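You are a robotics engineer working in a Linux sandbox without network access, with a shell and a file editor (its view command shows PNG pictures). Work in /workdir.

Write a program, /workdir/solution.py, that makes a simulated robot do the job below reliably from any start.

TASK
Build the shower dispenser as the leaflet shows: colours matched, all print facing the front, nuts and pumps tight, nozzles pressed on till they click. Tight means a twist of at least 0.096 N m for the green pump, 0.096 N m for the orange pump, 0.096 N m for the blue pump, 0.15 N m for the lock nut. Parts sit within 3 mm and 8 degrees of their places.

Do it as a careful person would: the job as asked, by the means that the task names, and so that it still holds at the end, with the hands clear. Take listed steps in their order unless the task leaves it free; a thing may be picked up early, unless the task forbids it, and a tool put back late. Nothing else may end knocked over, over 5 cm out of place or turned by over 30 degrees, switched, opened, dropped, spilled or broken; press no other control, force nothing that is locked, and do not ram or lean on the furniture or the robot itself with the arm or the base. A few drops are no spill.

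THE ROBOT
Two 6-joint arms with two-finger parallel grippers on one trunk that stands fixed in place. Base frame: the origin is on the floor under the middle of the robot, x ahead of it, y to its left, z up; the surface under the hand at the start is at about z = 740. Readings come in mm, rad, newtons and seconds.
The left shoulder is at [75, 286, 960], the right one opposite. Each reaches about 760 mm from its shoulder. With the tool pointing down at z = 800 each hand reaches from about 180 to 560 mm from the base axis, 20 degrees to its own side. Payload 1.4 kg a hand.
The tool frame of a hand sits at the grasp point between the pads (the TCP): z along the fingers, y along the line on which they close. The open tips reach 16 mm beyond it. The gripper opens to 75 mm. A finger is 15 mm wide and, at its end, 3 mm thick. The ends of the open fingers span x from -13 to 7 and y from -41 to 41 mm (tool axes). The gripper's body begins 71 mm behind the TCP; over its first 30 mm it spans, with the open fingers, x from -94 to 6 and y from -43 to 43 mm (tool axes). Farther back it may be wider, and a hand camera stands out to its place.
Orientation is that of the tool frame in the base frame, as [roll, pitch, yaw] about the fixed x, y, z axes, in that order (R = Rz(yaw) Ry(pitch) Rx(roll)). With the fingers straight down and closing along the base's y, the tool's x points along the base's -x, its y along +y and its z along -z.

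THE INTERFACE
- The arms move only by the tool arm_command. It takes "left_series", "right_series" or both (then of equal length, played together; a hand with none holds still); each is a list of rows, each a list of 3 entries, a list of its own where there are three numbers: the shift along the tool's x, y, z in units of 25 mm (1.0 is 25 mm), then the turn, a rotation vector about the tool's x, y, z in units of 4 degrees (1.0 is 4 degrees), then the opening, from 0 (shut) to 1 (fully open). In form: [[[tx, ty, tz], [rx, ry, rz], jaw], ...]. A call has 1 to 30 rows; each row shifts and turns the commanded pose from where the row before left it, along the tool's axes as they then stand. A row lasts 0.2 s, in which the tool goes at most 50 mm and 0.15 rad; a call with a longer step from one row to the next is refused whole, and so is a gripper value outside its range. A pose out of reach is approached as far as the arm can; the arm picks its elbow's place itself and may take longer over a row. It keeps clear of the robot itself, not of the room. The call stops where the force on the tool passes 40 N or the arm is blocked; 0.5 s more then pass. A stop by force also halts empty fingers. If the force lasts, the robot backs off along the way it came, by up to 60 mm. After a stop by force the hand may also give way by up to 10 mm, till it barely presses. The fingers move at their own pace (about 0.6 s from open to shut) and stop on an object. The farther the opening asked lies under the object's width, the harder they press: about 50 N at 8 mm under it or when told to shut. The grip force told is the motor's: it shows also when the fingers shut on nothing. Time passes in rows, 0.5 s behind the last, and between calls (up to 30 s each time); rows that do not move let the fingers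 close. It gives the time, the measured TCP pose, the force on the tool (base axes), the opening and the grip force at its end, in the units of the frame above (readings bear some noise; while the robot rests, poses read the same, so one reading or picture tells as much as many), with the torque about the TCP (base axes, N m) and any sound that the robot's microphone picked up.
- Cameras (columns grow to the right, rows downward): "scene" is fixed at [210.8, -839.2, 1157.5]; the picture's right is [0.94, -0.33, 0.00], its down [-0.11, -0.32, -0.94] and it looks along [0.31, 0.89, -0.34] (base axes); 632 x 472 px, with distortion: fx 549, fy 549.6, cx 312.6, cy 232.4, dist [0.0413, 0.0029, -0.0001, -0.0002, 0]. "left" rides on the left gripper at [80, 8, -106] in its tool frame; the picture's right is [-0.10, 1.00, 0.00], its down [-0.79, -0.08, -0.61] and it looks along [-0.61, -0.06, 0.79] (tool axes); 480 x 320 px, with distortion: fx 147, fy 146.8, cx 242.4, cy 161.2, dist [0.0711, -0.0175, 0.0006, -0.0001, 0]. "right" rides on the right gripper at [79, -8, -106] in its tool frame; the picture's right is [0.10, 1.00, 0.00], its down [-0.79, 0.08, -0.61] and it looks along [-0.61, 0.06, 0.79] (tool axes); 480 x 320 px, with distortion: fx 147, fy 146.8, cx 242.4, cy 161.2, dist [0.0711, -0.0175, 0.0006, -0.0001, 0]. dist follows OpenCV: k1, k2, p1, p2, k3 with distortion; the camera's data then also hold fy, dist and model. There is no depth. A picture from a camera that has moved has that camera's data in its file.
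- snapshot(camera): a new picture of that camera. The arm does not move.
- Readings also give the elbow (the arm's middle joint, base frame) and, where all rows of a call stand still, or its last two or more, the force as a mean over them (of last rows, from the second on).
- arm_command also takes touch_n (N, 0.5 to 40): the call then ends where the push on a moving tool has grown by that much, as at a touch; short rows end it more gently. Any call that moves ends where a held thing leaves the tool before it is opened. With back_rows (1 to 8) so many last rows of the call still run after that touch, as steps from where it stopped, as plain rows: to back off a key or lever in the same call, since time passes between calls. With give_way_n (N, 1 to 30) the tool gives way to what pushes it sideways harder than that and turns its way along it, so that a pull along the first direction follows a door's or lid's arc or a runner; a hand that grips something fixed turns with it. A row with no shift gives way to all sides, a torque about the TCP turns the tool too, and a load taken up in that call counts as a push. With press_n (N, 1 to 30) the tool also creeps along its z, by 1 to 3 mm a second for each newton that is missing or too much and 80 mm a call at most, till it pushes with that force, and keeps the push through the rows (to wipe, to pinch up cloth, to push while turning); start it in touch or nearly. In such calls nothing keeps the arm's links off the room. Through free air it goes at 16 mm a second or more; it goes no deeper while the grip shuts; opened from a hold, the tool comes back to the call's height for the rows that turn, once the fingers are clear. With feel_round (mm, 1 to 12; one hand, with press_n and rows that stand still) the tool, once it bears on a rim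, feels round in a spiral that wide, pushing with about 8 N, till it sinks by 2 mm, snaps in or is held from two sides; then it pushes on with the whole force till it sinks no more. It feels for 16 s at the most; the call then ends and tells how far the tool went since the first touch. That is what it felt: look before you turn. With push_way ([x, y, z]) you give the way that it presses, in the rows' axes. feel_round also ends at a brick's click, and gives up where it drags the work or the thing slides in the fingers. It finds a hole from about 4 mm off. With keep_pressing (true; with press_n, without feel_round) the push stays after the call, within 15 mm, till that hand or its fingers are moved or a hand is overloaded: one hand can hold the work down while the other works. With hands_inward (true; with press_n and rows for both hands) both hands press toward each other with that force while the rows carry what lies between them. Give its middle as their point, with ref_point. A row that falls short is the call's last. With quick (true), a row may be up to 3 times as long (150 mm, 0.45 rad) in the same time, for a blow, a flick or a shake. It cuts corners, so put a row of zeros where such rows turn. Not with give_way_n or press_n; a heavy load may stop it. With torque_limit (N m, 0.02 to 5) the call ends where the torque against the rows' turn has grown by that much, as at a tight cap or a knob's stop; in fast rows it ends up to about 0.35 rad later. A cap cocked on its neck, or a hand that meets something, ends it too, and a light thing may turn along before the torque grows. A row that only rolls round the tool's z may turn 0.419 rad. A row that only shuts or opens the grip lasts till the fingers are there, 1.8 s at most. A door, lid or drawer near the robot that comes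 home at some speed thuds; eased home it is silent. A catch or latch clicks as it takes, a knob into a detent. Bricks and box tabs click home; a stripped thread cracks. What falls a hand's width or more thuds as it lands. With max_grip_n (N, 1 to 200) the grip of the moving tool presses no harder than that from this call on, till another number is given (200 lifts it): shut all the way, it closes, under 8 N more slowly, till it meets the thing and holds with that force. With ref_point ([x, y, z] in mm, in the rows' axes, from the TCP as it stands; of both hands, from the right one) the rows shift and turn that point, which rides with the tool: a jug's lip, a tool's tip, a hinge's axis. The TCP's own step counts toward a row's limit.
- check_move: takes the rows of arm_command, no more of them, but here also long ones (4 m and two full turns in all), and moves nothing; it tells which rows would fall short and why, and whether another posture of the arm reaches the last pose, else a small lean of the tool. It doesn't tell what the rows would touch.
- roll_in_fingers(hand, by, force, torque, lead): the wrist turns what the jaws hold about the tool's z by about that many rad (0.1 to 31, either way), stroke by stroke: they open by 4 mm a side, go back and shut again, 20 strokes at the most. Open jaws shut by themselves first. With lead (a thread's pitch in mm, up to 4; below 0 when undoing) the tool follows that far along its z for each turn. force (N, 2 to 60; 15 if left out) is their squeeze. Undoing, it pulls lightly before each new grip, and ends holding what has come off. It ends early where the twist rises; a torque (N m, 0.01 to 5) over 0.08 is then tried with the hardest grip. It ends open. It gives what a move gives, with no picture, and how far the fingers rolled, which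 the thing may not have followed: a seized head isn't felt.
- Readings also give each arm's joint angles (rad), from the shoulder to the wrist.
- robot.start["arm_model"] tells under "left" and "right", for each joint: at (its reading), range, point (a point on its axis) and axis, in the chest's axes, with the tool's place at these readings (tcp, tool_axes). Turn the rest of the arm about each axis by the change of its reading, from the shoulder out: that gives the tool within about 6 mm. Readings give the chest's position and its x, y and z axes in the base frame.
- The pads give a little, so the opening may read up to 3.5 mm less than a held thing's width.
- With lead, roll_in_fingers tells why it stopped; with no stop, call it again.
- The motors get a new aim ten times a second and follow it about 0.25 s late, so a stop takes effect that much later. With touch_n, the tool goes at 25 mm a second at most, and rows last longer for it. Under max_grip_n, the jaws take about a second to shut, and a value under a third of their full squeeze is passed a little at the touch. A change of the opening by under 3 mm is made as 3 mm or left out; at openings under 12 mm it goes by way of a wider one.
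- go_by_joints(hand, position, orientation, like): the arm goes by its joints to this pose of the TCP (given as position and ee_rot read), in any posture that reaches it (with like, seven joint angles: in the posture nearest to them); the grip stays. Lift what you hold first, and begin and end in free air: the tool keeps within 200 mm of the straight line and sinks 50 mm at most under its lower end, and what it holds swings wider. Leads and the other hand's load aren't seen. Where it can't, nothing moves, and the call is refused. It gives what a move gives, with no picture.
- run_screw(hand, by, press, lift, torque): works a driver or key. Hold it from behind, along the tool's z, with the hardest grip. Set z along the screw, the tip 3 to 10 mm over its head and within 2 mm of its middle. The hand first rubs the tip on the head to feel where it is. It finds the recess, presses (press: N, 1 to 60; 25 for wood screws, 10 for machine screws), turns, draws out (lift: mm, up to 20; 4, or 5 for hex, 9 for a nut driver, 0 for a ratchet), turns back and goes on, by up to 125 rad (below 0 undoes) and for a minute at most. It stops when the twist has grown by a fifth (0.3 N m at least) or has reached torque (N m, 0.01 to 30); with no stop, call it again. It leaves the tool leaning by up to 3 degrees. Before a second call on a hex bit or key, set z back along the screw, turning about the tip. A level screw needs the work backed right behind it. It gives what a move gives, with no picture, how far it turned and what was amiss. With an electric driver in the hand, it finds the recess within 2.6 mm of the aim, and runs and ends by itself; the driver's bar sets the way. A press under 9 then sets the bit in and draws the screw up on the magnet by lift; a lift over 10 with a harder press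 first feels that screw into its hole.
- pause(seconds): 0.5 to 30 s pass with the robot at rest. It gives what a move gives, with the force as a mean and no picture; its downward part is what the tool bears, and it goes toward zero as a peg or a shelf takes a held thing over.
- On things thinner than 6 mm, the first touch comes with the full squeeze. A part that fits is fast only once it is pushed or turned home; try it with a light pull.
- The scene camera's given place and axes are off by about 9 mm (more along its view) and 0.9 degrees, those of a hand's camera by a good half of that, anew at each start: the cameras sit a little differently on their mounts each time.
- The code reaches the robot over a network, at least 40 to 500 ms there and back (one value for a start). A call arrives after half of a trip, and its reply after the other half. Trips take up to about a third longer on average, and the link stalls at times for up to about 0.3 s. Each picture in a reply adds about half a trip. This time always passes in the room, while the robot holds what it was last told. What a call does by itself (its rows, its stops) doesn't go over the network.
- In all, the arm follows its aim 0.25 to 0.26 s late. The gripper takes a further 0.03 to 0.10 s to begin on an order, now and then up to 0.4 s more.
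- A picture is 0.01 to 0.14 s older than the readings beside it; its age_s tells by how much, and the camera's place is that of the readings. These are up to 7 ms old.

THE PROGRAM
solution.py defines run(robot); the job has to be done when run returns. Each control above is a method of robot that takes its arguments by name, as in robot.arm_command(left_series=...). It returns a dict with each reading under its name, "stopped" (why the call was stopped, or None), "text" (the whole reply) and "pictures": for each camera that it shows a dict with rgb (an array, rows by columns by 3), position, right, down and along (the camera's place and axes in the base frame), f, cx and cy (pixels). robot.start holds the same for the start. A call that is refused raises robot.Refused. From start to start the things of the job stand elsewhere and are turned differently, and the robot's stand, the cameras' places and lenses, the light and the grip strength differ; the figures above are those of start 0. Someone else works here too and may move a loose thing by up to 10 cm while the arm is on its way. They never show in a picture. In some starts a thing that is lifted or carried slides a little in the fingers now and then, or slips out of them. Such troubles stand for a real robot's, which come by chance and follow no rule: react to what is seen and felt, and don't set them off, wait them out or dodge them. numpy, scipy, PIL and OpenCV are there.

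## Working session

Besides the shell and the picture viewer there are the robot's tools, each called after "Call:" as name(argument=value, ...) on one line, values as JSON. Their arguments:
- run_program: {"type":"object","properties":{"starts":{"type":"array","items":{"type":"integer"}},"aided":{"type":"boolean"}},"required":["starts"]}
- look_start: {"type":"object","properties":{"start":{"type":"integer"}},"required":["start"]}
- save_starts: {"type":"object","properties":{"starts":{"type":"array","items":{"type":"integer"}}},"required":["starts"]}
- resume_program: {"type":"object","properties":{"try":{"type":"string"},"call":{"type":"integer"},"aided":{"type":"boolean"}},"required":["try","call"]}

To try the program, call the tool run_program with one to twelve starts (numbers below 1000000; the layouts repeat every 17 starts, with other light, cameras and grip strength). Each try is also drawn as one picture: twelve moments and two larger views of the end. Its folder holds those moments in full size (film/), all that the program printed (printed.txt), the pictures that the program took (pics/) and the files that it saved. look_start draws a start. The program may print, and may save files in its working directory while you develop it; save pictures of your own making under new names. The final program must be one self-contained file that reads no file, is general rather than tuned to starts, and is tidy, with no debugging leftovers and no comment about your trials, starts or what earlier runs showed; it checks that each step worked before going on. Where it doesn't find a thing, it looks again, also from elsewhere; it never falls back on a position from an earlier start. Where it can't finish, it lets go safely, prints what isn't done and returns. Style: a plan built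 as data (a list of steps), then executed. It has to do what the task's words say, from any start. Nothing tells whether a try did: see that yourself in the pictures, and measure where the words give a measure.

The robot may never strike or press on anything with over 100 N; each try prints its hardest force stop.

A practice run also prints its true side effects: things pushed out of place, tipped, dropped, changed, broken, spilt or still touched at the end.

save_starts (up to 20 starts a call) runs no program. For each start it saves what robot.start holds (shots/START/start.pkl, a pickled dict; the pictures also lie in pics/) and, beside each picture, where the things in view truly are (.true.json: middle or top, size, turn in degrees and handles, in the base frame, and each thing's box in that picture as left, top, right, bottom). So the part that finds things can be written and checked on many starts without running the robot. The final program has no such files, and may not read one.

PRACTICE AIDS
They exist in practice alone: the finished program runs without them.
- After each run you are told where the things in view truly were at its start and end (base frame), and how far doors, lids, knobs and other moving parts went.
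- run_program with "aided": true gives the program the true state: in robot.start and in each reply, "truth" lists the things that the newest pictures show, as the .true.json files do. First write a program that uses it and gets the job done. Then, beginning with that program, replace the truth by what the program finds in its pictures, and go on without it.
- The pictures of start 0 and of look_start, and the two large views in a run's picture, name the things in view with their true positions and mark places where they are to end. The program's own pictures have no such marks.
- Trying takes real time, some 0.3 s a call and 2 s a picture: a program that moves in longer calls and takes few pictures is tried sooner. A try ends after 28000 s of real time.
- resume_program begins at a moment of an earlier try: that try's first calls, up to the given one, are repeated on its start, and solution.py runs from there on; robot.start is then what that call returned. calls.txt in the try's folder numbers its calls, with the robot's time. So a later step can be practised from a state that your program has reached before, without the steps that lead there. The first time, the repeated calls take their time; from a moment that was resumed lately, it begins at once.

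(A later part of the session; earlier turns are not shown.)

```bash
cd /workdir; cat src/k_find.py src/l_hands.py src/m_slide.py
```

```text
# ---------------------------------------------------------------- finding things

# Place of the tool, heading, pitch and roll, for the left arm; the right arm's are mirrored.
SURVEY = [((275, 330, 975), 0, -8, 0), ((340, 390, 965), 15, 0, 75), ((420, 310, 975), 5, 18, 0),
          ((345, 250, 960), -5, 0, -75), ((405, 70, 975), -25, 18, 0), ((290, 90, 980), -15, -8, 0),
          ((350, 140, 960), -25, 0, 65)]
SECOND_SURVEY = [((380, 60, 960), -30, 5, -60), ((470, 200, 965), -10, 25, 70), ((330, 440, 965), 20, 0, -70),
                 ((450, 430, 975), 25, 25, 0), ((300, 220, 950), -15, -15, 40)]
MOVED = np.array([2, 2, 0.2, 0.005, 0.005, 0.04])


class Finder(Rig):
    """Looks for the things, at the start and whenever one is not where it was."""

    def views(self, arm, views):
        mirror = np.array([1, arm.side, 1])
        return [arm.joints_for(aimed(place * mirror, heading * arm.side, pitch, roll * arm.side))
                for place, heading, pitch, roll in views]

    def survey(self):
        """Looks at the table from many sides with both hands, and finds all things."""
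        for arm in self.arms:
            self.rebase(arm)
            self.drive(arm, [arm.resting])
        pictures, things = [], self.things
        flasks = [things[f"{colour} flask"] for colour in COLOURS]
        for views in (SURVEY, SECOND_SURVEY):
            for arm in self.arms:
                for q in self.views(arm, views):
                    self.travel(arm, q)
                    self.look(arm)
                    pictures.append(self.picture)
                    for thing in (things["stand"], things["bar"], *flasks):
                        if not thing.known:
                            self.map.find(thing, [self.picture], least=0.42, rests=1)
            for thing in [things["leaflet"], things["rack"], *flasks, things["holder"], *things.values()]:
                if not thing.known and thing.kind.marks:
                    self.map.find(thing, pictures, least=0.16 if thing is things["holder"] else 0.25)
            if things["bar"].known:
                self.map.put(things["cradle"], shifted(things["bar"].pose, -10 * Z), RESTING / 10)
            if all(thing.known for thing in things.values()):
                break
        for colour in COLOURS:
            plate = things[f"{colour} nameplate"]
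            if plate.pose[0, 1] < 0:
                plate.local = plate.local @ spun(Z, 180)
        places = np.array([thing.middle[:2] for thing in self.map.known()])
        self.area = np.array([places.min(0), places.max(0)])

    def search(self, thing):
        """Finds a thing anew: in the newest picture, then from round its old place, then from all over."""
        old, pictures = thing.middle, [self.picture]
        if self.map.find(thing, pictures, least=0.36):
            return
        arms = sorted((arm for arm in self.arms if not self.held(arm)), key=lambda arm: norm(arm.root - old))
        for arm in arms:
            for q in sorted(self.views(arm, SURVEY + SECOND_SURVEY), key=lambda q: self.view_cost(arm, q, old)):
                self.travel(arm, q)
                self.look(arm)
                pictures.append(self.picture)
                if len(pictures) % 2 and self.map.find(thing, pictures, least=0.28):
                    return
        raise Trouble(f"the {thing.name} was not found")

    @staticmethod
    def view_cost(arm, q, point):
        """Low where the camera has the point near, and well above the fingers."""
        x, y, z = seen = apply(inverse(arm.camera_at(q)), point)
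        return norm(seen) * (1 + np.abs(np.arctan2(x, z)) + 2 * np.abs(np.arctan2(y, z) + 0.45))

    def is_there(self, arm, thing):
        """Looks whether a loose thing still is where it was, and finds it anew if not."""
        self.map.loosen(thing, MOVED)
        if self.look(arm, thing):
            return True
        self.search(thing)
        return False


# ---------------------------------------------------------------- taking and setting

IN_HAND = np.array([1.5, 0.5, 1.5, 0.012, 0.04, 0.012])
SEATED = np.array([0.5, 0.5, 0.4, 0.005, 0.005, 0.008])
SEARCH = 1.3 * np.array([[0, 0, 0], [0, 0, 0], [0, 1, 0], [0, -1, 0], [1, 0, 0], [-1, 0, 0]])


class Hands(Finder):
    """Takes things, regrips them by way of the table and sets them into their places."""

    def tool_for(self, thing, pose, rise=0.0):
        """The tool's pose that puts the held thing at this pose, or so much higher."""
        return shifted(pose @ inverse(thing.local), rise * Z)

    def close_on(self, thing, arm, grasp):
        """Grips a thing and says so; does nothing more if a look shows that it lies elsewhere."""
        before, arm.jaw = thing.pose, min((grasp.width + 2 * TAKING_GAP) / 75, 1.0)
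        self.travel(arm, arm.joints_for(shifted(thing.pose @ grasp.pose, HOVER * Z)))
        if not self.is_there(arm, thing) or norm(step_between(before, thing.pose) * [1, 1, 1, 50, 50, 50]) > 12:
            return False
        if norm((thing.pose @ grasp.pose - arm.pose)[:2, 3]) > 3:
            self.glide(arm, shifted(thing.pose @ grasp.pose, (HOVER - 10) * Z))
        self.ease(arm, thing.pose @ grasp.pose, speed=50)
        self.grip(arm, 0)
        if not -4.5 < arm.opening - grasp.width < 2.5:
            self.grip(arm, grasp.width + 2 * TAKING_GAP)
            self.glide(arm, shifted(arm.pose, HOVER * Z))
            raise Trouble(f"the fingers did not close on the {thing.name}")
        self.map.put(thing, arm.pose @ self.squeezed(inverse(arm.pose) @ thing.pose, grasp), IN_HAND, arm)
        return True

    def take(self, thing, arm, grasp):
        """Grips and lifts a thing, unless it has been moved."""
        lift = lift_for(self.space(thing), thing.kind, thing.pose)
        if self.close_on(thing, arm, grasp):
            self.glide(arm, shifted(arm.pose, lift * Z))
            self.check_hold(arm, thing)

    @staticmethod
    def squeezed(local, grasp):
        """A thing's pose in the hand once the pads have centred it and squared it up."""
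        step = step_between(inverse(grasp.pose), local) * [1, 0, 1, 0, 1, 0]
        return nudged(inverse(grasp.pose), step)

    def check_hold(self, arm, thing):
        """Measures how the thing lies in the fingers, where it may have slid."""
        for slide in (0.3, 3):
            self.map.loosen(thing, IN_HAND * slide * [1, 0.1, 1, 0.5, 1, 0.5])
            if self.look(arm, thing):
                return
        raise Trouble(f"the {thing.name} is not seen in the fingers")

    def let_go(self, arm, thing, pose, spread, parent=None, rise=HOVER):
        """Opens the fingers a little and draws them up off the thing, which should then have this pose."""
        self.relax(arm)
        self.map.put(thing, pose, spread, parent)
        self.grip(arm, arm.opening + 1 + 2 * LEAVING_GAP)
        if rise:
            self.glide(arm, shifted(arm.pose, rise * Z), speed=80)

    def set_down(self, thing, pose):
        """Sets the held thing on the table."""
        arm = thing.parent
        self.travel(arm, arm.joints_for(self.tool_for(thing, pose, 25)))
        self.check_hold(arm, thing)
        self.ease(arm, self.tool_for(thing, pose, -2.5), speed=35)
        self.let_go(arm, thing, pose, RESTING * [0.4, 0.4, 1, 1, 1, 0.4])
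        self.is_there(arm, thing)

    def fetch(self, thing, goals, costs=0.0):
        """Gets the thing into a hand that can take it to one of the goals; gives that goal's number.

        goals is a function that gives their poses as they are known by then."""
        for _ in range(10):
            if not thing.known:
                self.search(thing)
            space, upright = self.space(thing), tilt_of(thing.pose) < 0.5
            options = [[], thing.kind.parks[:1], thing.kind.parks] if upright else [[], thing.kind.parks]
            for rests in options:
                parks = parking(space, thing.kind, self.area, rests)
                if carry := Carrier(self.arms, space, thing, goals(), parks, costs).first_carry():
                    break
            else:
                raise NoGrasp(f"no grasp takes the {thing.name} to its place")
            if thing.parent not in self.arms:
                self.take(thing, carry.arm, carry.grasp)
            elif carry.goal is None:
                self.set_down(thing, carry.pose)
            else:
                return carry.goal
        raise Trouble(f"the {thing.name} did not come into a fit grasp")

    def put_aside(self, thing, allowed=None):
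        """Moves a thing to a free spot of the table; allowed is a function that says which spots may be used."""
        for rests in (thing.kind.parks[:1], thing.kind.parks):
            spots = parking(self.space(thing), thing.kind, self.area, rests, allowed)
            with contextlib.suppress(NoGrasp):
                choice = self.fetch(thing, lambda: spots, norm(spots[:, :3, 3] - thing.middle) / 400)
                return self.set_down(thing, spots[choice])
        raise Trouble(f"there is no spot for the {thing.name}")

    def rise_over(self, thing, host, seat):
        """How far the thing is above its seat."""
        return apply(inverse(host.pose), thing.pose[:3, 3])[2] - seat[2, 3]

    def built(self):
        """The stand and the parts on it."""
        stand = self.things["stand"]
        return [thing for thing in self.map.known() if thing.base is stand]

    def look_at_work(self, arm, *wanted):
        """Looks at the stand with its parts, and at other things; says whether the stand is where it was."""
        built = self.built()
        self.map.loosen(built[0], MOVED / 5)
        self.look(arm, *dict.fromkeys([*built, *wanted]))
        return any(self.fits[thing] for thing in built)

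    def check_work(self, arm, *wanted):
        """Makes sure that the stand is still there, and finds it anew if not."""
        if not self.look_at_work(arm, *wanted):
            self.search(self.things["stand"])
            raise Trouble("the stand was moved")

    def line_up(self, thing, host, seat, rise, moves=3):
        """Brings the held thing to this height over its seat, by looks at it and at the stand."""
        arm = thing.parent
        for attempt in range(moves + 1):
            self.map.loosen(thing, IN_HAND * [0.3, 0.05, 0.3, 0.2, 0.3, 0.2])
            self.look_at_work(arm, thing)
            if not self.fits[thing]:
                self.check_hold(arm, thing)
            tool = self.tool_for(thing, host.pose @ seat, rise)
            miss = step_between(thing.pose, tool @ thing.local) * [1, 1, 0.2, 30, 30, 30]
            if attempt == moves or max(norm(miss[:3]), norm(miss[3:])) < 0.9 + 0.3 * attempt:
                return
            self.settle(arm, tool)

    def approach(self, thing, host, seat, rise):
        """Carries the held thing to this height over a seat, and makes sure that the stand is still there."""
        arm = thing.parent
        self.travel(arm, arm.joints_for(self.tool_for(thing, host.pose @ seat, rise)))
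        self.map.loosen(thing, IN_HAND * [0.3, 0.05, 0.3, 0.2, 0.3, 0.2])
        self.check_work(arm, thing)
        if not self.fits[thing]:
            self.check_hold(arm, thing)

    def insert(self, thing, host, seat, depth):
        """Lowers the held thing past a rim at this height over its seat, feeling round where it catches."""
        arm, inside = thing.parent, max(depth - 8, -3)
        passed = depth - min(3.5, depth / 2)
        self.settle(arm, self.tool_for(thing, host.pose @ seat, depth + 6), speed=70)
        for aside in SEARCH:
            self.line_up(thing, host, frame(aside) @ seat, depth + 6)
            tool = self.tool_for(thing, host.pose @ frame(aside) @ seat, inside)
            self.ease(arm, tool, speed=25)
            for sideways in (1.0, 2.0):
                if self.rise_over(thing, host, seat) > passed:
                    self.scrub(arm, tool, sideways, 0.5)
            if self.rise_over(thing, host, seat) <= passed:
                return
            self.glide(arm, shifted(tool, (depth + 8 - inside) * Z))
        raise Trouble(f"the {thing.name} did not go in")

    def push_home(self, thing, host, seat):
        """Takes an inserted thing down to its seat."""
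        arm = thing.parent
        tool = self.tool_for(thing, host.pose @ seat, -3)
        self.ease(arm, tool)
        for sideways, down in ((1.5, 3), (3, 6), (3, 10)):
            if self.rise_over(thing, host, seat) > 1.6:
                self.scrub(arm, tool, sideways, down)
        if self.rise_over(thing, host, seat) > 3:
            self.glide(arm, shifted(tool, 35 * Z))
            raise Trouble(f"the {thing.name} did not go all the way down")


# ---------------------------------------------------------------- sliding the stand
# A place of the stand is x, y and yaw.

FOOT = np.array([120.0, 44.0])
FACING, NEAREST, FARTHEST = -90 * DEG, 398.0, 512.0
SLIDING_FORCE = 3.5     # N, while the hand bears part of the stand's weight
FIXTURES = ("leaflet", "rack", "holder", "cradle", "bar")


def pose_at(places):
    return frame(places * [1, 1, 0] + TABLE * Z, about(Z, places[..., 2]))


def footprint(thing):
    """Points round the thing as seen from above."""
    corners = apply(thing.pose, thing.kind.corners)[:, :2]
    corners = corners[ConvexHull(corners).vertices]
    ends = np.roll(corners, 1, 0)
    return subdivide(corners, ends, np.ceil(norm(ends - corners) / 12).astype(int))[0]


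def gaps(places, points):
    """How far each point lies from the stand's foot at each place."""
    x, y = np.moveaxis(np.float32(points - places[..., None, :2]), -1, 0)
    cos, sin = np.float32(np.cos(places[..., 2:])), np.float32(np.sin(places[..., 2:]))
    return np.hypot(np.maximum(np.abs(cos * x + sin * y) - FOOT[0], 0), np.maximum(np.abs(cos * y - sin * x) - FOOT[1], 0))


def site_cost(places):
    """How poorly the hands can work on the stand there: it must face them, neither too near nor too far."""
    x, y, skew = places[..., 0], places[..., 1], np.abs(wrap(places[..., 2] - FACING))
    fit = (skew < 18 * DEG) & (x > NEAREST + 60 * skew) & (x < FARTHEST)
    return np.where(fit, ((x - NEAREST) / 70) ** 2 + np.abs(y) / 400 + 2 * skew, np.inf)


class SlidePlan:
    """The cheapest way of the stand to a good site: shift, spin, shift; and the loose things in that way."""

    def __init__(self, stand, fixed, loose):
        self.fixed, self.prints = len(fixed), [footprint(thing) for thing in fixed + loose]
        start = np.r_[stand.pose[:2, 3], yaw_of(stand.pose)]
        self.at_start = self.sweep(start, start, 1)
        spots = grid(np.arange(NEAREST + 14, 600, 14), np.arange(-210, 211, 14), [0.0])
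        best, self.corners, self.in_way = site_cost(start), np.array([start]), []
        for spin in (wrap(FACING - start[2]) + np.array([0, 2, -2]) * np.pi):
            if abs(spin) > 1.4 * np.pi:
                continue
            sites, pivots = spots + Z * (start[2] + spin), np.vstack([start, spots + Z * start[2]])
            at_site = self.sweep(sites, sites, 1) - 13
            usable = np.isfinite(site_cost(sites) + self.crowding(at_site, np.inf))
            sites, at_site = sites[usable], at_site[usable]
            turning = np.minimum(self.sweep(start, pivots, 10), self.sweep(pivots, pivots + Z * spin, 2 + int(abs(spin) * 10)))
            effort = 1.2 + abs(spin) / 3 + norm(pivots - start) / 300 + np.maximum(pivots[:, 0] - 470, 0) / 100
            for k in np.argsort(effort + self.crowding(turning, self.at_start))[:25]:
                turned = pivots[k] + Z * spin
                clear = np.minimum(np.minimum(turning[k], self.sweep(turned, sites, 10)), at_site)
                costs = effort[k] + norm(sites - turned) / 300 + site_cost(sites) + self.crowding(clear, self.at_start)
                if costs.min(initial=np.inf) < best:
                    best, self.corners = costs.min(), np.array([start, pivots[k], turned, sites[costs.argmin()]])
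                    self.in_way = [thing for thing, gap in zip(loose, clear[costs.argmin(), self.fixed:]) if gap < 14]
        if not np.isfinite(best):
            raise Trouble("there is no room to slide the stand to a good site")

    def sweep(self, start, end, count):
        """The least gap to each thing along straight ways."""
        places = np.linspace(*np.broadcast_arrays(start, end), count)
        return np.stack([gaps(places, points).min((0, -1)) for points in self.prints], -1)

    def crowding(self, clear, at_start):
        """Each loose thing in the way costs a carry; a fixed one bars it."""
        barred = (clear < np.minimum(7, at_start - 1))[..., :self.fixed].any(-1)
        cost = 2 * np.exp(-clear[..., :self.fixed] / 9).sum(-1)
        return np.where(barred, np.inf, cost + np.exp(-np.maximum(clear[..., self.fixed:] - 14, 0) / 4).sum(-1))

    def places(self):
        """Places along the way, one for each row."""
        counts = (norm(np.diff(self.corners, axis=0) * [1, 1, 140]) / 11).round().astype(int)
        return np.vstack([self.corners[0], subdivide(self.corners[:-1], self.corners[1:], counts)[0], self.corners[-1]])


class Slider(Hands):
    """Slides the stand, which is too heavy to lift, to where the hands can work on it."""

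    def slide_stand(self, step):
        stand = self.things[step.part]
        for _ in range(14):
            loose = [thing for thing in self.map.known(stand) if thing.name.endswith(("flask", "nut", "nozzle"))]
            plan = SlidePlan(stand, [thing for thing in self.map.known() if thing.name in FIXTURES], loose)
            if plan.in_way:
                self.put_aside(plan.in_way[0], lambda spots: gaps(plan.places(), spots).min(0) > 65)
            elif len(plan.corners) > 1:
                self.slide_along(stand, plan.places())
            else:
                return
        raise Trouble("the stand did not get to its site")

    def longest_hold(self, stand, poses):
        """The arm and grasp that take the stand farthest along these poses, and how far."""
        space, choices = self.space(stand), []
        for arm, grasp in itertools.product(self.arms, stand.kind.grasps):
            tools = poses @ grasp.pose
            costs = strain(arm, tools, HOVER)
            count = np.argmin(np.r_[np.isfinite(costs), False])
            room = space.arm_room(arm, arm.joints_for(tools[:count]), hand_skin(arm.side, 30))
            count = np.argmin(np.r_[room >= 6, False])
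            if count > 1:
                choices.append((count + 8 * (count == len(poses)) - 3 * grasp.cost - 2 * costs[:count].mean(), arm, grasp, count))
        if not choices:
            raise Trouble("no grasp can slide the stand")
        return max(choices, key=lambda choice: choice[0])[1:]

    def slide_along(self, stand, places):
        """Grips the wall between two pockets and slides the stand as far along these places as that grip allows."""
        arm, grasp, count = self.longest_hold(stand, pose_at(places))
        if not self.close_on(stand, arm, grasp):
            return
        poses = pose_at(places[:count])
        tools = poses @ inverse(poses[0]) @ arm.pose
        corners = apply(poses, grid([-1, 1], [-1, 1], [0]) * [*FOOT, 0])
        forces = unit(np.diff(corners, axis=0)) * SLIDING_FORCE / 4
        torques = np.cross(corners[1:] - apply(tools[1:], PAD)[:, None], forces) * Z / 1000
        self.ease(arm, arm.pose)
        self.drag_along(arm, arm.joints_for(tools[1:]), np.concatenate([forces, torques], -1).sum(1))
        self.let_go(arm, stand, pose_at(np.r_[stand.pose[:2, 3], yaw_of(stand.pose)]), RESTING * [0.3, 0.3, 1, 1, 1, 0.3])
        self.is_there(arm, stand)
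```

```bash
cd /workdir; cat src/n_screw.py src/o_job.py; cat lib.py dev.py ed.py lg.py dry.py
```

```text
# ---------------------------------------------------------------- screwing and pressing

Thread = namedtuple("Thread", "width height newtons twist turns")
Winding = namedtuple("Winding", "arm pitch heading arc")
STROKE_GAP, STROKE_PACE = 3.0, 22.0     # mm on each side, and degrees for each row
IDLE_TWIST = 0.08                       # N m that the wrist's own friction may show


def grasps_round(axis, width, headings, pitch):
    return axis @ np.array([grasp.pose for grasp in pinches((0, 0, 0), width, headings, [pitch])])


class Fastener(Slider):
    """Turns nuts and pumps tight, stroke by stroke, and presses nozzles on."""

    def winding(self, axis, width):
        """The arm, lean and first heading that allow the longest clockwise stroke about an axis."""
        space, headings, choices = self.space(), np.arange(0, -360, -7.5), []
        for arm, pitch in itertools.product(self.arms, (0, 10, 20, 30, 40)):
            tools = grasps_round(axis, width, headings, pitch)
            q = arm.joints_for(tools)
            free = (leeway(q) > 0.07) & (leeway(arm.joints_for(shifted(tools, HOVER * Z))) > 0.03)
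            free[free] = space.arm_room(arm, q[free], hand_skin(arm.side, round(width + 2 * STROKE_GAP))) >= 1
            runs = np.array([np.argmin(np.r_[np.roll(free, -k), False]) for k in range(len(free))])
            choices.append(Winding(arm, pitch, headings[runs.argmax()], 7.5 * (runs.max() - 1)))
        best = max(choices, key=lambda choice: choice.arc - 1.5 * choice.pitch + 25 * (choice.arm is self.busy))
        if best.arc < 45:
            raise Trouble("no hand can turn there")
        return best

    def stroke(self, axis, thread, winding, back, arc):
        """Opens, turns back by so much, grips and turns on; the fingers slip before the thread takes harm.

        Gives the twist in N m at the stroke's end."""
        arm, pitch, heading, _ = winding
        returning = np.linspace(back, 0, 2 + int(back / STROKE_PACE))
        turning = np.r_[np.linspace(0, arc - 10, 2 + int(arc / STROKE_PACE)), arc - 3, arc]
        aims, jaws = [arm.aim], []
        for turns, down, jaw in ((returning, 0, (thread.width + 2 * STROKE_GAP) / 75), (turning, 2, 0.0)):
            path = arm.joints_for(grasps_round(axis, thread.width, heading - turns, pitch))
            lead = self.lead(arm, path[1:], push(-down * Z)) + FRICTION * np.tanh(np.diff(path, axis=0) / 0.0005)
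            aims += [aims[-1], *(path[1:] + lead)]
            jaws += [jaw] * len(path)
        arm.jaw = 0.0
        self.send(arm, aims[1:], jaws, quick=True, max_grip_n=thread.newtons)
        if abs(arm.opening - thread.width) > 3:
            raise Trouble("the fingers lost the thing that they were to turn")
        return (STIFFNESS[5] * (arm.q - arm.aim)[5] + arm.wrench[5]) / 2 - IDLE_TWIST

    def screw_down(self, thing, host, seat, thread):
        """Turns a part that sits on its thread until the twist shows twice that it is tight."""
        axis = seat @ frame(thread.height * Z)
        winding = self.winding(host.pose @ axis, thread.width)
        arm = winding.arm
        first = grasps_round(axis, thread.width, [winding.heading], winding.pitch)[0]
        arm.jaw = (thread.width + 2 * TAKING_GAP) / 75
        self.travel(arm, arm.joints_for(shifted(host.pose @ first, HOVER * Z)))
        self.check_work(arm)
        self.glide(arm, shifted(host.pose @ first, (HOVER - 10) * Z))
        self.ease(arm, host.pose @ first, speed=50)
        arc, turned, firm = 0, 0, 0
        while firm < 2 and turned < 360 * (thread.turns + 2.5):
            back, arc = arc, 45 if firm else winding.arc
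            firm = firm + 1 if self.stroke(host.pose @ axis, thread, winding, back, arc) > thread.twist else 0
            turned += arc
        self.let_go(arm, thing, host.pose @ seat, SEATED, host)
        if firm < 2:
            raise Trouble(f"the {thing.name} did not come tight")

    def press_on(self, thing):
        """Presses the held part down, harder and harder, until it clicks."""
        arm, self.clicked = thing.parent, False
        path, force = np.tile(arm.q, (4, 1)), 0
        for newtons in (16, 24, 31, 38, 45):
            self.follow(arm, path, self.lead(arm, path, np.outer(np.linspace(force, newtons, 5)[1:], push(-Z))))
            force = newtons
            if self.clicked:
                return
        self.relax(arm)
        self.glide(arm, shifted(arm.pose, 25 * Z))
        raise Trouble(f"the {thing.name} did not click")


# ---------------------------------------------------------------- the job

# A part goes to one of its seats in its host's frame. On the way down it passes rims at these heights over
# the seat, and stops at its entry, from where it is screwed or pressed home.
Step = namedtuple("Step", "action part host seats rims entry thread peek", defaults=(None, None, (), 0.0, None, 0.0))
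NUT_THREAD = Thread(width=21.4, height=4.0, newtons=200, twist=0.15, turns=6.2)
PUMP_THREAD = Thread(width=31.8, height=101.0, newtons=21, twist=0.096, turns=2.0)
TRIES = 4


def seats_at(x, y, z, yaws=(0,)):
    return frame((x, y, z)) @ spun(Z, yaws)


PLAN = [
    [Step("slide_stand", "stand")],
    [Step("set_in", f"{colour} flask", "stand", seats_at(x, ROW, FLOOR), (POCKET_TOP - FLOOR,))
     for colour, x in POCKETS.items()],
    [Step("set_in", f"{colour} nameplate", "stand", seats_at(x, SLOT_ROW, FLOOR), (SLOT_TOP - FLOOR,))
     for colour, x in POCKETS.items()],
    [Step("set_in", "bar", "stand", seats_at(0, ROW, POST_TOP, (0, 180)), (22.0,), peek=55.0)],
    [Step("screw_on", f"{which} nut", "stand", seats_at(x, ROW, POST_TOP + 6, ALL_ROUND), (11.8,), 7.5, NUT_THREAD)
     for which, x in zip(("first", "second"), POSTS)],
    [Step("screw_on", f"{colour} pump", f"{colour} flask", seats_at(0, 0, 18.6, ALL_ROUND), (111.4, 13.4), 6.2, PUMP_THREAD)
     for colour in COLOURS],
    [Step("click_on", f"{colour} nozzle", f"{colour} pump", seats_at(0, 0, 124), (10.0,), 5.8) for colour in COLOURS],
]


class Builder(Fastener):
    """Carries out the plan, and tidies up after a step that went wrong."""

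    def bring(self, step):
        """Fetches the step's part and lowers it past its rims; gives the part, its host and its seat."""
        thing, host = self.things[step.part], self.things[step.host]
        entries = shifted(step.seats, step.entry * Z)
        choice = self.fetch(thing, lambda: host.pose @ entries)
        entry, rims = entries[choice], np.array(step.rims) - step.entry
        self.approach(thing, host, frame(-step.peek * Y) @ entry, rims[0] + 16)
        for rim in rims:
            self.insert(thing, host, entry, rim)
        return thing, host, step.seats[choice]

    def leave_seated(self, thing, host, seat, spread=SEATED):
        arm = thing.parent
        self.let_go(arm, thing, host.pose @ seat, spread, host)
        self.check_seated(arm, thing, seat)

    def check_seated(self, arm, thing, seat):
        """Looks whether a part sits in its place."""
        self.map.loosen(thing, SEATED * [1, 1, 3, 1, 1, 1])
        self.look_at_work(arm, thing)
        miss = step_between(seat, thing.local)
        if not self.fits[thing] or norm(miss[:3]) > 2.8 or norm(miss[3:]) > 6 * DEG:
            raise Trouble(f"the {thing.name} is not seen in its place")

    def set_in(self, step):
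        thing, host, seat = self.bring(step)
        self.push_home(thing, host, seat)
        self.leave_seated(thing, host, seat)

    def screw_on(self, step):
        thing, host = self.things[step.part], self.things[step.host]
        if thing.parent is not host:
            self.bring(step)
            self.let_go(thing.parent, thing, host.pose @ shifted(step.seats[0], step.entry * Z), SEATED, host)
        self.screw_down(thing, host, step.seats[0], step.thread)
        self.check_seated(self.busy, thing, step.seats[0])

    def click_on(self, step):
        thing, host, seat = self.bring(step)
        self.press_on(thing)
        self.leave_seated(thing, host, seat, SEATED * [1, 1, 1, 1, 1, 5])

    def recover(self):
        """Gets the hands into a known state."""
        for arm in self.arms:
            if arm.astray:
                self.rebase(arm)

    def clear_hands(self, but=None):
        for arm in self.arms:
            load = self.held(arm)
            if load and load.name != but:
                self.put_aside(load)

    def carry_out(self, plan):
        """Does the stages in their order, and the steps of a stage in any; gives the steps not done."""
        left = [step for stage in plan for step in stage]
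        for stage in plan:
            queue = [(step, 1) for step in stage]
            while queue:
                step, attempt = queue.pop(0)
                try:
                    self.recover()
                    self.clear_hands(but=step.part)
                    getattr(self, step.action)(step)
                    left = [other for other in left if other is not step]
                except Trouble as trouble:
                    print(f"{step.part}, attempt {attempt}: {trouble}")
                    if attempt == TRIES:
                        return left
                    queue.insert(0 if attempt % 2 else len(queue), (step, attempt + 1))
        return left

    def withdraw(self):
        self.recover()
        self.clear_hands()
        self.travel(self.busy, self.busy.resting)


def run(robot):
    builder = Builder(robot)
    builder.survey()
    left = builder.carry_out(PLAN)
    builder.withdraw()
    print("Not done: " + ", ".join(step.part for step in left) if left else "The dispenser is built.")
import os,glob
os.environ.setdefault('OMP_NUM_THREADS','1');os.environ.setdefault('OPENBLAS_NUM_THREADS','1')
for _f in sorted(glob.glob(os.environ.get('SRC','/workdir/src')+'/*.py')):
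    exec(compile(open(_f).read(),_f,'exec'))
import pickle,json,time,sys
np.set_printoptions(precision=2,suppress=True,linewidth=200)
from mont import mont
# dev wrapper: logging, truth comparison, state for resuming
from devv import *
import traceback
def f1(x): return np.array2string(np.asarray(x,float),precision=1,separator=',').replace(' ','').replace('.,',',').replace('.]',']')
class Spy:
    def __init__(s,r): s.r=r;s.start=r.start;s.Refused=r.Refused;s.n=0;s.t=0;s.truth=None;s.last=None;s.log=open('log.txt','w',buffering=1);s.npic=0
    def say(s,*a): print(f'[{s.n}|{s.t:.0f}]',*a,file=s.log)
    def __getattr__(s,k):
        def f(**a):
            r=getattr(s.r,k)(**a);s.n+=1;s.t=r.get('t',s.t)
            if k=='snapshot': s.truth=r.get('truth');s.npic+=1
            else:
                s.last=r
                odd=[l for l in r['text'].split('\n') if not l.startswith(('left','right','t:','chest'))]
                if odd or r['stopped']: s.say('!!',k,r['stopped'],odd)
            return r
        return f
def short(t): return t.name[0]+t.name.split()[-1][:3] if ' ' in t.name else t.name
def pname(p): return None if p is None else p.name
def state(R):
    M=R.map
    return dict(n=R.robot.n,spread=M.spread.astype(np.float32),area=getattr(R,'area',None),arms=[{k:getattr(a,k) for k in('errors','aim','droop','jaw','astray','last_look','tint','q','opening','mount','root','swing')} for a in M.arms],
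      things={n:(t.local,pname(t.parent),t.known,t.paleness) for n,t in M.things.items()},extra={k:v for k,v in vars(R).items() if k in('done','clicked')},busy=R.arms.index(R.busy))
def restore(R,S):
    M=R.map;M.spread=S['spread'].astype(float);R.area=S['area'];nodes={**M.things,**{a.name:a for a in M.arms},None:None}
    for a,d in zip(M.arms,S['arms']): vars(a).update(d)
    for n,(l,p,k,pl) in S['things'].items(): t=M.things[n];t.local,t.parent,t.known,t.paleness=l,nodes[p],k,pl
    vars(R).update(S.get('extra',{}));R.busy=R.arms[S.get('busy',0)]
def save(R,tag=''):
    os.makedirs('st',exist_ok=True);pickle.dump(state(R),open(f'st/{R.robot.n}.pkl','wb'));R.robot.say('== state',R.robot.n,tag)
def resumed(cls,robot,run,n,st):
    first=pickle.load(open(f'/workdir/shots/{st}/start.pkl','rb'));spy=Spy(robot);spy.start=first;spy.n=n
    R=cls(spy);restore(R,pickle.load(open(f'/workdir/runs/{run}/st/{n}.pkl','rb')));return R
def rel_truth(R,t):
    """estimate minus truth, relative to the stand (stand axes)"""
    T=truth_poses(R.robot.truth or[]);st=R.things['stand']
    if 'stand' not in T or t is st: return ''
    c=[x for x in R.robot.truth if x['name'].replace('lock ','')==('nut' if 'nut' in t.name else t.name)]
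    if not c: return ''
    pts=apply(t.pose,t.kind.corners);mid=(pts.min(0)+pts.max(0))/2 if tilt_of(t.pose)>.5 else t.middle
    x=min(c,key=lambda x:norm(x['centre']-mid));tr=apply(inverse(T['stand']),x['centre'])
    return f"true{f1(tr)}y{wrap(x['yaw']*DEG-yaw_of(T['stand']))/DEG:.0f}t{x['tilt']:.0f} err{f1(apply(inverse(st.pose),mid)-tr)}"
def traced(cls):
    class D(cls):
        def look(s,arm,*w):
            ti=s.map.take_in;got={}
            def take_in(*a): got.update(ti(*a));return got
            s.map.take_in=take_in
            try: r=super().look(arm,*w)
            finally: del s.map.take_in
            os.makedirs('lk',exist_ok=True);P=s.picture
            pickle.dump((state(s),P.arm.side,P.raw,P.focal,P.centre,P.dist),open(f'lk/{s.robot.n}.pkl','wb'))
            s.robot.say(' look',arm.name[0],*[f"{short(t)}:{-1 if got[t] is None else got[t]:.2f}".replace('0.','.')+(' '+rel_truth(s,t) if t is w[-1] or t.parent is arm else '') for t in w if got[t] is not None or t is w[-1]],'bad',*[short(t) for t,v in got.items() if v==0 and t not in w]);return r
        def ease(s,arm,pose,*a,**k):
            super().ease(arm,pose,*a,**k);m=step_between(pose,arm.pose);s.robot.say(' ease miss',f1(m[:3]),f1(m[3:]/DEG),'lag',f1((arm.aim-arm.q)*1000))
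        def grip(s,arm,*a,**k):
            super().grip(arm,*a,**k);s.robot.say(' grip',f1(a),'->',arm.opening,s.robot.last[arm.name+'_finger_force'])
        def take(s,t,arm,g):
            T=t.pose@g.pose;s.robot.say('take',t.name,arm.name,f1(t.pose[:3,3]),'head',round(yaw_of(T@frame(rotation=DOWN))/DEG),'pitch',round(np.arccos(-T[2,2])/DEG),'w',g.width);return super().take(t,arm,g)
        def set_down(s,t,p):
            s.robot.say('set_down',t.name,f1(p[:3,3]),round(yaw_of(p)/DEG),round(tilt_of(p)/DEG));return super().set_down(t,p)
        def insert(s,t,*a,**k):
            s.robot.say('insert',t.name);return super().insert(t,*a,**k)
        def search(s,t):
            s.robot.say('search',t.name);r=super().search(t);s.robot.say(' found',f1(t.pose[:3,3]),round(tilt_of(t.pose)/DEG),rel_truth(s,t));return r
        def slide_along(s,t,p):
            s.robot.say('slide',f1(p[0]*[1,1,1/DEG]),'->',f1(p[-1]*[1,1,1/DEG]));super().slide_along(t,p);T=truth_poses(s.robot.truth or[]).get('stand')
            s.robot.say(' slid est',f1(t.pose[:2,3]),round(yaw_of(t.pose)/DEG),'true',*(() if T is None else (f1(T[:3,3]),round(yaw_of(T)/DEG))));save(s,'slid')
        def longest_hold(s,t,p):
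            r=super().longest_hold(t,p);s.robot.say(' hold',r[0].name,r[2],'of',len(p),'to',f1(p[r[2]-1][:2,3]),round(yaw_of(p[r[2]-1])/DEG));return r
        def winding(s,*a):
            r=super().winding(*a);s.robot.say(' winding',r.arm.name,*r[1:]);return r
        def stroke(s,ax,th,w,b,arc):
            r=super().stroke(ax,th,w,b,arc);a=w.arm;m=apply(inverse(ax),apply(a.pose,PAD));s.robot.say(f' stroke {arc:.0f} twist {r:.3f} lag {STIFFNESS[5]*(a.q-a.aim)[5]:.2f} tq {a.wrench[5]:.2f} open {a.opening} pad',f1(m));return r
        def scrub(s,arm,pose,*a):
            super().scrub(arm,pose,*a);m=step_between(pose,arm.pose);s.robot.say(' scrub',a,'miss',f1(m[:3]),f1(m[3:]/DEG))
        def survey(s):
            super().survey();s.robot.say('unknown',[n for n,t in s.things.items() if not t.known]);save(s,'survey')
    for name in {st.action for stage in PLAN for st in stage}:
        def f(s,step,name=name):
            s.robot.say('STEP',step.part)
            try: getattr(cls,name)(s,step)
            except Trouble as e:
                s.robot.say('TROUBLE',step.part,e,[f'{x.name}' for x in traceback.extract_tb(e.__traceback__)][1:]);save(s,'trouble')
                s.troubles=getattr(s,'troubles',0)+1
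                if s.troubles>=MAXT[0]: raise KeyboardInterrupt
                raise
            s.done=getattr(s,'done',[])+[step.part];save(s,'done '+step.part)
        setattr(D,name,f)
    return D
MAXT=[4]
def full(robot,resume=None,maxt=4,stages=None):
    MAXT[0]=maxt
    R=resumed(traced(Builder),robot,*resume) if resume else traced(Builder)(Spy(robot))
    try:
        if not resume: R.survey()
        done=getattr(R,'done',[])
        left=R.carry_out([[s for s in stage if s.part not in done] for stage in PLAN[:stages]]);R.withdraw();print('left',len(left))
    except KeyboardInterrupt: print('gave up')
    except Exception: traceback.print_exc(file=R.robot.log);print('crash')
    R.robot.say('END cpu',time.process_time(),'pics',R.robot.npic)
def load_look(run,n):
    S,side,raw,f,c,d=pickle.load(open(f'/workdir/runs/{run}/lk/{n}.pkl','rb'))
    class Rb: start=pickle.load(open('/workdir/shots/0/start.pkl','rb'))
    R=Builder(Rb);restore(R,S);a=R.arms[side<0];C=chain(a.root,a.q)[0]@a.mount
    P=Picture(dict(rgb=raw,f=f[0],fy=f[1],cx=c[0],cy=c[1],dist=d,position=C[:3,3],right=C[:3,0],down=C[:3,1],along=C[:3,2]),a)
    return R,P
def sub(f,a,b):
    f='/workdir/'+f;s=open(f).read();assert s.count(a)==1,(f,a,s.count(a));open(f,'w').write(s.replace(a,b))
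import sys,re,glob
run=sorted(glob.glob(f'/workdir/runs/{sys.argv[1]}*'))[0];lo=int(sys.argv[2]);hi=int(sys.argv[3]);drop=sys.argv[4] if len(sys.argv)>4 else 'ease miss|== state|^ ?grip'
for l in open(run+'/log.txt'):
    m=re.match(r'\[(\d+)\|(\d+)\] (.*)',l)
    if not m: print(l.rstrip()[:200]);continue
    if not lo<=int(m[1])<=hi or re.search(drop,m[3]): continue
    s=m[3].split(' bad')[0].replace('; the commanded pose is now the measured one','')
    if s.startswith(' look'):
        w=s.split();k=[i for i,x in enumerate(w) if x.startswith('true')]
        s=' '+w[1]+' '+' '.join(x for i,x in enumerate(w[2:],2) if x.startswith(('stand','true','err')) or i+1 in k or i==len(w)-1)
    if s.startswith('!!'): s=s.split(' [')[0] if 'None' not in s else s
    print(m[1],s[:170])
# kinematic dry run of the whole job on the true layouts
from lay import *
class Dry(Builder):
    t=0;looks=0;log=None;hits=None;width=0
    def call(s,c,**a): s.t+=.75;return None
    def look(s,arm,*w): s.t+=.4;s.looks+=1;s.fits={t:1 for t in s.things.values()};return True
    def follow(s,arm,path,lead):
        path=np.array(path);n=len(path);s.t+=.75+.2*n
        if leeway(path).min()<0: s.log.append(f'LIMIT{leeway(path).min():.2f}')
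        if s.check:
            pts=s.skin(arm)[::3];qs=np.vstack([arm.q,path]);qs=np.vstack([qs[1:],(qs[1:]+qs[:-1])/2]);W=apply(arm.tool_at(qs),pts).reshape(-1,3);nh=len(hand_skin(arm.side,30))//3
            hand=np.tile(np.arange(len(pts))<nh-30,len(qs))
            for th in s.map.known():
                if th.parent is arm: continue
                m=(norm(W-th.middle)<th.kind.radius)&(hand|s.moving)
                if m.any() and (d:=depth_in(th.kind,apply(inverse(th.pose),W[m])))>.3: s.log.append(f'HIT {short(th)} {d:.0f}')
        arm.q=arm.aim=path[-1]
    moving=False;check=False
    def drive(s,*a,**k): s.moving=True;super().drive(*a,**k);s.moving=False
    def ease(s,arm,pose,*a,**k):
        if pose[2,3]<arm.pose[2,3]-1 and (l:=s.held(arm)) and hasattr(s,'floor'): pose=shifted(pose,Z*max(0,s.floor-(pose@l.local)[2,3]))
        super().ease(arm,pose,*a,**k)
    def insert(s,t,h,seat,d): s.floor=(h.pose@seat)[2,3];super().insert(t,h,seat,d)
    def relax(s,arm): s.t+=1.1
    def grip(s,arm,o,n=200): arm.jaw=o/75;arm.opening=o if o else s.width;s.t+=1.2
    def close_on(s,t,arm,g):
        s.width=g.width;s.floor=TABLE;T=t.pose@g.pose;s.log.append(f"{short(t)}:{arm.name[0].upper()}{round(np.arccos(-T[2,2])/DEG)}")
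        arm.opening=min(g.width+16,75);return super().close_on(t,arm,g)
    def set_down(s,t,p): s.log.append('park');s.floor=p[2,3];super().set_down(t,p)
    def slide_along(s,st,pl): s.ghosts+=list(pose_at(pl[::3]));super().slide_along(st,pl);s.log.append(f'>{f1(st.pose[:2,3].round())}{yaw_of(st.pose)/DEG:.0f}')
    def winding(s,a,w): r=super().winding(a,w);s.log.append(f'w{r.arm.name[0].upper()}{r.pitch}/{r.arc:.0f}');s.turned=0;r.arm.opening=w+16;return r
    def stroke(s,axis,th,w,back,arc):
        s.turned+=arc;s.t+=2.4+.2*(back+arc)/22;w.arm.opening=th.width;w.arm.q=w.arm.aim=w.arm.joints_for(grasps_round(axis,th.width,[w.heading-arc],w.pitch)[0]);return s.turned>360*th.turns
    def press_on(s,t): s.t+=3
def dry(st,check=False,edit=None,stages=None):
    R=world(st,Dry);R.log=[];R.ghosts=[];R.check=check;t0=time.time()
    for a in R.arms: a.q=a.aim=a.resting;a.astray=False
    if edit: edit(R)
    im0=R
    left=R.carry_out(PLAN[:stages])
    print(st,f'{R.t:.0f}s {R.looks}pics cpu{time.time()-t0:.0f}',*R.log,'LEFT' if left else '',*[s.part for s in left[:1]],flush=True);return R
if __name__=='__main__':
    sts=eval(sys.argv[1]);stages=int(sys.argv[2]);ims=[]
    for st in sts:
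        R=dry(st,len(sys.argv)>3,stages=stages);ims.append(draw(R,R.ghosts))
    mont(ims,4,labels=list(sts))
```

```bash
cd /workdir; ls runs | tr '\n' ' '; echo; grep -l feel_round runs/*/calls.txt old/* 2>/dev/null | head; for r in runs/022_*; do echo $r; awk '/STEP/{if(n)printf "%s:%d/%d/%ds ",n,i,s,t-t0; n=$3 substr($4,1,3); i=0;s=0; split($1,a,/[|\]]/); t0=a[2]} {split($1,a,/[|\]]/); t=a[2]} /insert/{i++} /scrub/{s++} END{printf "%s:%d/%d/%ds\n",n,i,s,t-t0}' $r/log.txt; done; cat devv.py lay.py | head -80
```

```text
002_start15 003_start0 004_start0 005_start1 005_start16 006_start1 006_start13 006_start16 006_start26 006_start3 006_start31 007_start0 008_start16 009_start16 010_start0 010_start13 010_start15 010_start8 011_start13 012_start13 013_start16 014_start16 015_start16 016_start16 017_start16 018_start16 019_start16 020_start16 021_start16 022_start0 022_start1 022_start13 022_start15 022_start16 022_start8 023_start1 023_start18 023_start35 023_start52 023_start69 
runs/022_start0
stand:0/0/82s greenfla:1/4/76s orangefla:1/0/37s bluefla:1/2/43s greennam:2/12/117s greennam:1/3/45s orangenam:1/3/58s bluenam:1/2/56s bar:1/0/38s firstnut:1/0/130s secondnut:1/0/109s greenpum:2/0/87s orangepum:2/0/86s bluepum:2/1/90s greennoz:1/4/62s greennoz:1/0/43s greennoz:0/0/67s
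runs/022_start1
stand:0/0/0s greenfla:1/1/52s orangefla:1/0/32s bluefla:1/0/35s greennam:1/2/48s orangenam:1/2/50s bluenam:1/0/31s bar:1/5/51s bar:1/3/28s bar:1/0/20s firstnut:1/4/128s secondnut:1/0/113s greenpum:2/2/107s greenpum:0/0/22s orangepum:2/0/86s bluepum:2/4/132s greennoz:1/8/80s orangenoz:1/3/48s bluenoz:1/0/39s
runs/022_start13
stand:0/0/46s stand:0/0/31s greenfla:1/0/36s orangefla:1/0/28s bluefla:1/0/31s greennam:1/0/57s orangenam:2/12/137s orangenam:2/12/114s bluenam:2/12/155s
runs/022_start15
stand:0/0/0s greenfla:0/0/0s greenfla:0/0/0s orangefla:0/0/0s orangefla:0/0/0s
runs/022_start16
stand:0/0/37s greenfla:1/0/33s orangefla:1/1/45s bluefla:0/0/14s bluefla:0/0/4s bluefla:0/0/3s bluefla:0/0/4s
runs/022_start8
stand:0/0/98s greenfla:1/0/60s orangefla:1/0/36s bluefla:1/0/35s greennam:2/2/31s greennam:0/0/15s greennam:2/0/19s greennam:2/0/8s
from lib import *
def load_run(run):
    L=pickle.load(open(f'runs/{run}/log.pkl','rb'));st=int(run.split('start')[1])
    S=pickle.load(open(f'shots/{st%17}/start.pkl','rb'))
    if st>=17:
        for h in('left','right'):
            j=json.load(open(f'runs/{run}/pics/000_{h}.json'));d=dict(S['pictures'][h]);d['rgb']=cv2.imread(f'runs/{run}/pics/000_{h}.png')[...,::-1]
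            S['pictures'][h]=d
    return S,L
def truth_poses(truth):
    out={};nuts=['first nut','second nut']
    for t in truth:
        T=frame([*t['centre'][:2],t['foot_top_z'][0]],about(Z,t['yaw']*DEG));n=t['name'].replace('dispenser ','').replace('lock ','')
        if 'nozzle' in n: T=T@frame([0,11.5,0])
        if n=='nut':
            if not nuts: continue
            n=nuts.pop(0)
        out[n]=T
    return out
def all_truth(st):
    T={}
    for c in ('scene','left','right'):
        for t in json.load(open(f'/workdir/shots/{st%17}/pics/000_{c}.true.json'))['things']: T[(t['name'],tuple(t['centre']))]=t
    return truth_poses(T.values())
def overlay(M,P,things=None,sc=2,hand=True,crop=None):
    im=cv2.resize(P.raw[...,::-1],None,fx=sc,fy=sc,interpolation=cv2.INTER_CUBIC)
    def dots(u,c):
        for x,y in ((u[P.shows(u,1)]+.5)*sc-.5).round().astype(int): im[y,x]=c
    for t in things or M.known():
        e=M.edge_points(P,t);dots(P.pixels(apply(t.pose,e[0])),(255,0,255))
    if hand:
        a,b,_=P.hand.lines(apply(inverse(P.tool),P.pose[:3,3]));pts=(a[:,None]+(b-a)[:,None]*np.linspace(0,1,25)[:,None]).reshape(-1,3)
        pts=pts[pts[:,2]>-90];dots(P.pixels(apply(P.tool,pts)),(0,255,255))
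    if crop: im=im[crop[1]*sc:crop[3]*sc,crop[0]*sc:crop[2]*sc]
    return im
def errors(M,T,show=True):
    names=[n for n in T if n in M.things and M.things[n].known]
    T=dict(T)
    if 'first nut' in names:
        nuts=[T['first nut'],T['second nut']]
        for n in('first nut','second nut'):
            if M.things[n].known: T[n]=min(nuts,key=lambda p:norm(p[:3,3]-M.things[n].pose[:3,3]))
    A=np.array([M.things[n].pose[:2,3] for n in names]);B=np.array([T[n][:2,3] for n in names]);ok=norm(A-B)<35
    a,b=A-A[ok].mean(0),B-B[ok].mean(0);an=np.arctan2((a[ok,0]*b[ok,1]-a[ok,1]*b[ok,0]).sum(),(a*b)[ok].sum());e=a@about(Z,an)[:2,:2].T-b
    out={}
    for n,x in zip(names,e):
        y=wrap(yaw_of(M.things[n].pose)+an-yaw_of(T[n]))/DEG;k=M.things[n].kind
        per=90 if 'flask' in n else 180 if n=='bar' or 'plate' in n else 360
        out[n]=(norm(x),0 if k.round else (y+per/2)%per-per/2,M.things[n].pose[2,3]-T[n][2,3])
    if show: print(' gauge',A[ok].mean(0)-B[ok].mean(0),round(an/DEG,2),' '.join(f"{n[0]}{n.split()[-1][:3]}:{v[0]:.1f}/{v[1]:.0f}" for n,v in out.items()),'MISSING',[n for n,t in M.things.items() if not t.known])
    return out
def load_survey(run):
    M0,Ps=pickle.load(open(f'runs/{run}/survey.pkl','rb'));st=int(run.split('start')[1])
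    M=Map(pickle.load(open(f'shots/{st}/start.pkl','rb')))
    for P in Ps: P.arm=M.arms[P.arm.side<0];P.place()
    return M0,M,Ps,all_truth(st)
def depth_in(kind, points):
    """How deep the deepest of the points lies in the shape; below zero outside."""
    return np.max([-(points @ solid.planes[:, :3].T + solid.planes[:, 3]).max(-1).min(-1)
                   for solid in kind.solids], 0)


from dev import *
def world(st,cls=Builder):
    R=cls(type('Rb',(),dict(start=pickle.load(open(f'/workdir/shots/{st}/start.pkl','rb')))));T=all_truth(st);M=R.map
    for n,p in T.items():
        if n in M.things: M.put(M.things[n],p,RESTING/10)
    B=T['bar'][:3,3]*[1,1,0]+TABLE*Z;yaw=spun(Z,-90)
    for n,o in(('cradle',(0,0,0)),('holder',(75,280,0)),('rack',(230,-270,0)),('leaflet',(350,0,0))): M.put(M.things[n],frame(B+o)@yaw,RESTING/10)
    pl=np.array([t.middle[:2] for t in M.known()]);R.area=np.array([pl.min(0),pl.max(0)])
    return R
COL=dict(steel=(160,160,160),black=(30,30,30),wood=(60,110,170),white=(230,230,230),green=(0,170,0),orange=(0,120,255),blue=(255,80,0))
def draw(R,ghosts=(),s=.3):
    im=np.full((int(660*s),int(1150*s),3),(170,210,225),np.uint8);px=lambda p:np.c_[(575-p[:,1])*s,(810-p[:,0])*s].round().astype(np.int32)
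    for t in sorted(R.map.known(),key=lambda t:t.middle[2]):
        for so in t.kind.solids: cv2.fillConvexPoly(im,cv2.convexHull(px(apply(t.pose,so.corners))),COL[so.paint])
    for g in ghosts: cv2.polylines(im,[px(apply(g,np.array([[-120,-44,0],[120,-44,0],[120,44,0],[0,60,0],[-120,44,0]])))],True,(0,0,255))
    im[:,-1]=im[-1]=0
    return im
if __name__=='__main__':
```

```bash
cd /workdir; grep -n "look" runs/022_start1/log.txt | grep -E "nam:.* true|nut:.* true|noz:.* true" | awk '{print $1,$3,$0}' | cut -c1-20 | tr '\n' ' ' | cut -c1-1500; echo; grep -E "STEP|take" runs/022_start1/log.txt | cut -c1-100 | head -40; cat lk.py
```

```text
73:[90|181] r 73:[90 76:[94|188] r 76:[94 77:[96|193] r 77:[96 80:[98|196] r 80:[98 82:[100|199] r 82:[1 86:[105|210] r 86:[1 88:[107|213] r 88:[1 92:[113|223] r 92:[1 96:[115|230] r 96:[1 99:[119|236] r 99:[1 100:[121|243] r 100: 103:[123|246] r 103: 105:[125|249] r 105: 107:[127|252] r 107: 111:[132|263] r 111: 115:[138|273] r 115: 119:[140|278] r 119: 122:[144|285] r 122: 123:[146|291] r 123: 126:[148|294] r 126: 130:[154|304] r 130: 185:[207|403] r 185: 189:[209|410] r 189: 192:[213|416] r 192: 193:[215|423] r 193: 196:[217|426] r 196: 198:[219|429] r 198: 202:[224|440] r 202: 208:[232|458] r 208: 222:[249|531] r 222: 226:[251|536] r 226: 229:[255|542] r 229: 230:[257|546] r 230: 233:[259|549] r 233: 235:[261|552] r 235: 237:[263|555] r 237: 239:[265|558] r 239: 243:[271|570] r 243: 257:[288|644] r 257: 265:[297|662] r 265: 268:[299|665] r 268: 270:[301|668] r 270: 272:[303|671] r 272: 274:[305|674] r 274: 278:[308|680] r 278: 280:[310|683] r 280: 282:[312|686] r 282: 284:[314|689] r 284: 288:[319|701] r 288: 292:[323|705] r 292: 294:[325|708] r 294: 296:[327|711] r 296: 300:[333|723] r 300: 310:[342|757] r 310: 315:[350|774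] r 315: 323:[358|790] r 323: 326:[360|793] r 326: 328:[362|796] r 328: 332:[365|802] r 332: 334:[367|805] r 334: 336:[369|808] r 336: 338:[371|811] r 338: 342:[377|823] r 342: 350:[388|860] r 350: 358:[397|877] r 358: 361:[399|880] r 361: 363:[401|883] r 363: 365:[403|886] r 365: 369:[406|892] r 369: 371:[408|895] r 371: 373:[410|898] r 373: 375:[412|

[33|56] STEP stand
[33|56] STEP green flask
[33|56] take green flask right [554.5,-208.2,740] head 52 pitch 25 w 22.9
[50|108] STEP orange flask
[50|108] take orange flask right [237.9,94.2,740.4] head 95 pitch 25 w 22.9
[68|140] STEP blue flask
[68|140] take blue flask right [526.5,5.5,740] head -5 pitch 35 w 22.9
[88|175] STEP green nameplate
[88|175] take green nameplate right [348.3,55.9,743.9] head 0 pitch 50 w 50
[113|223] STEP orange nameplate
[113|223] take orange nameplate right [347.9,206.3,743.8] head 1 pitch 50 w 50
[138|273] STEP blue nameplate
[138|273] take blue nameplate right [348.2,130.5,744] head 0 pitch 50 w 50
[154|304] STEP bar
[154|304] take bar right [274.2,-150.6,750] head 90 pitch 20 w 40
[179|355] STEP bar
[193|383] STEP bar
[207|403] STEP first nut
[207|403] take first nut right [231,-379.7,740] head -88 pitch 10 w 21.4
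[249|531] STEP second nut
[249|531] take second nut right [283.2,-304.6,740.1] head 46 pitch 10 w 21.4
[288|644] STEP green pump
[288|644] take green pump right [505.5,-474.2,749.9] head -18 pitch 30 w 31.8
[340|752] STEP green pump
[350|774] STEP orange pump
[350|774] take orange pump right [505.3,-364.5,749.8] head -1 pitch 30 w 31.8
[388|860] STEP blue pump
[388|860] take blue pump right [505.5,-419.4,750] head -12 pitch 30 w 31.8
[453|992] STEP green nozzle
[453|992] take green nozzle right [316.7,-366.6,740] head -3 pitch 10 w 21.2
[495|1072] STEP orange nozzle
[495|1072] take orange nozzle right [399.3,-436.7,739.9] head -7 pitch 30 w 21.2
[521|1120] STEP blue nozzle
[521|1120] take blue nozzle right [396.2,-342.1,740] head -11 pitch 20 w 21.2
from dev import *
run=sys.argv[1];run=sorted(glob.glob(f'runs/{run}*'))[0][5:];ns=eval(sys.argv[2]);sc=float(sys.argv[3]) if len(sys.argv)>3 else 1;crop=eval(sys.argv[4]) if len(sys.argv)>4 else (80,0,400,240)
ims=[]
for n in ns:
    R,P=load_look(run,n);ims.append(overlay(R.map,P,sc=2,crop=crop,hand=False))
mont(ims,max(1,int(1400/(ims[0].shape[1]*sc))),sc,labels=ns)
```

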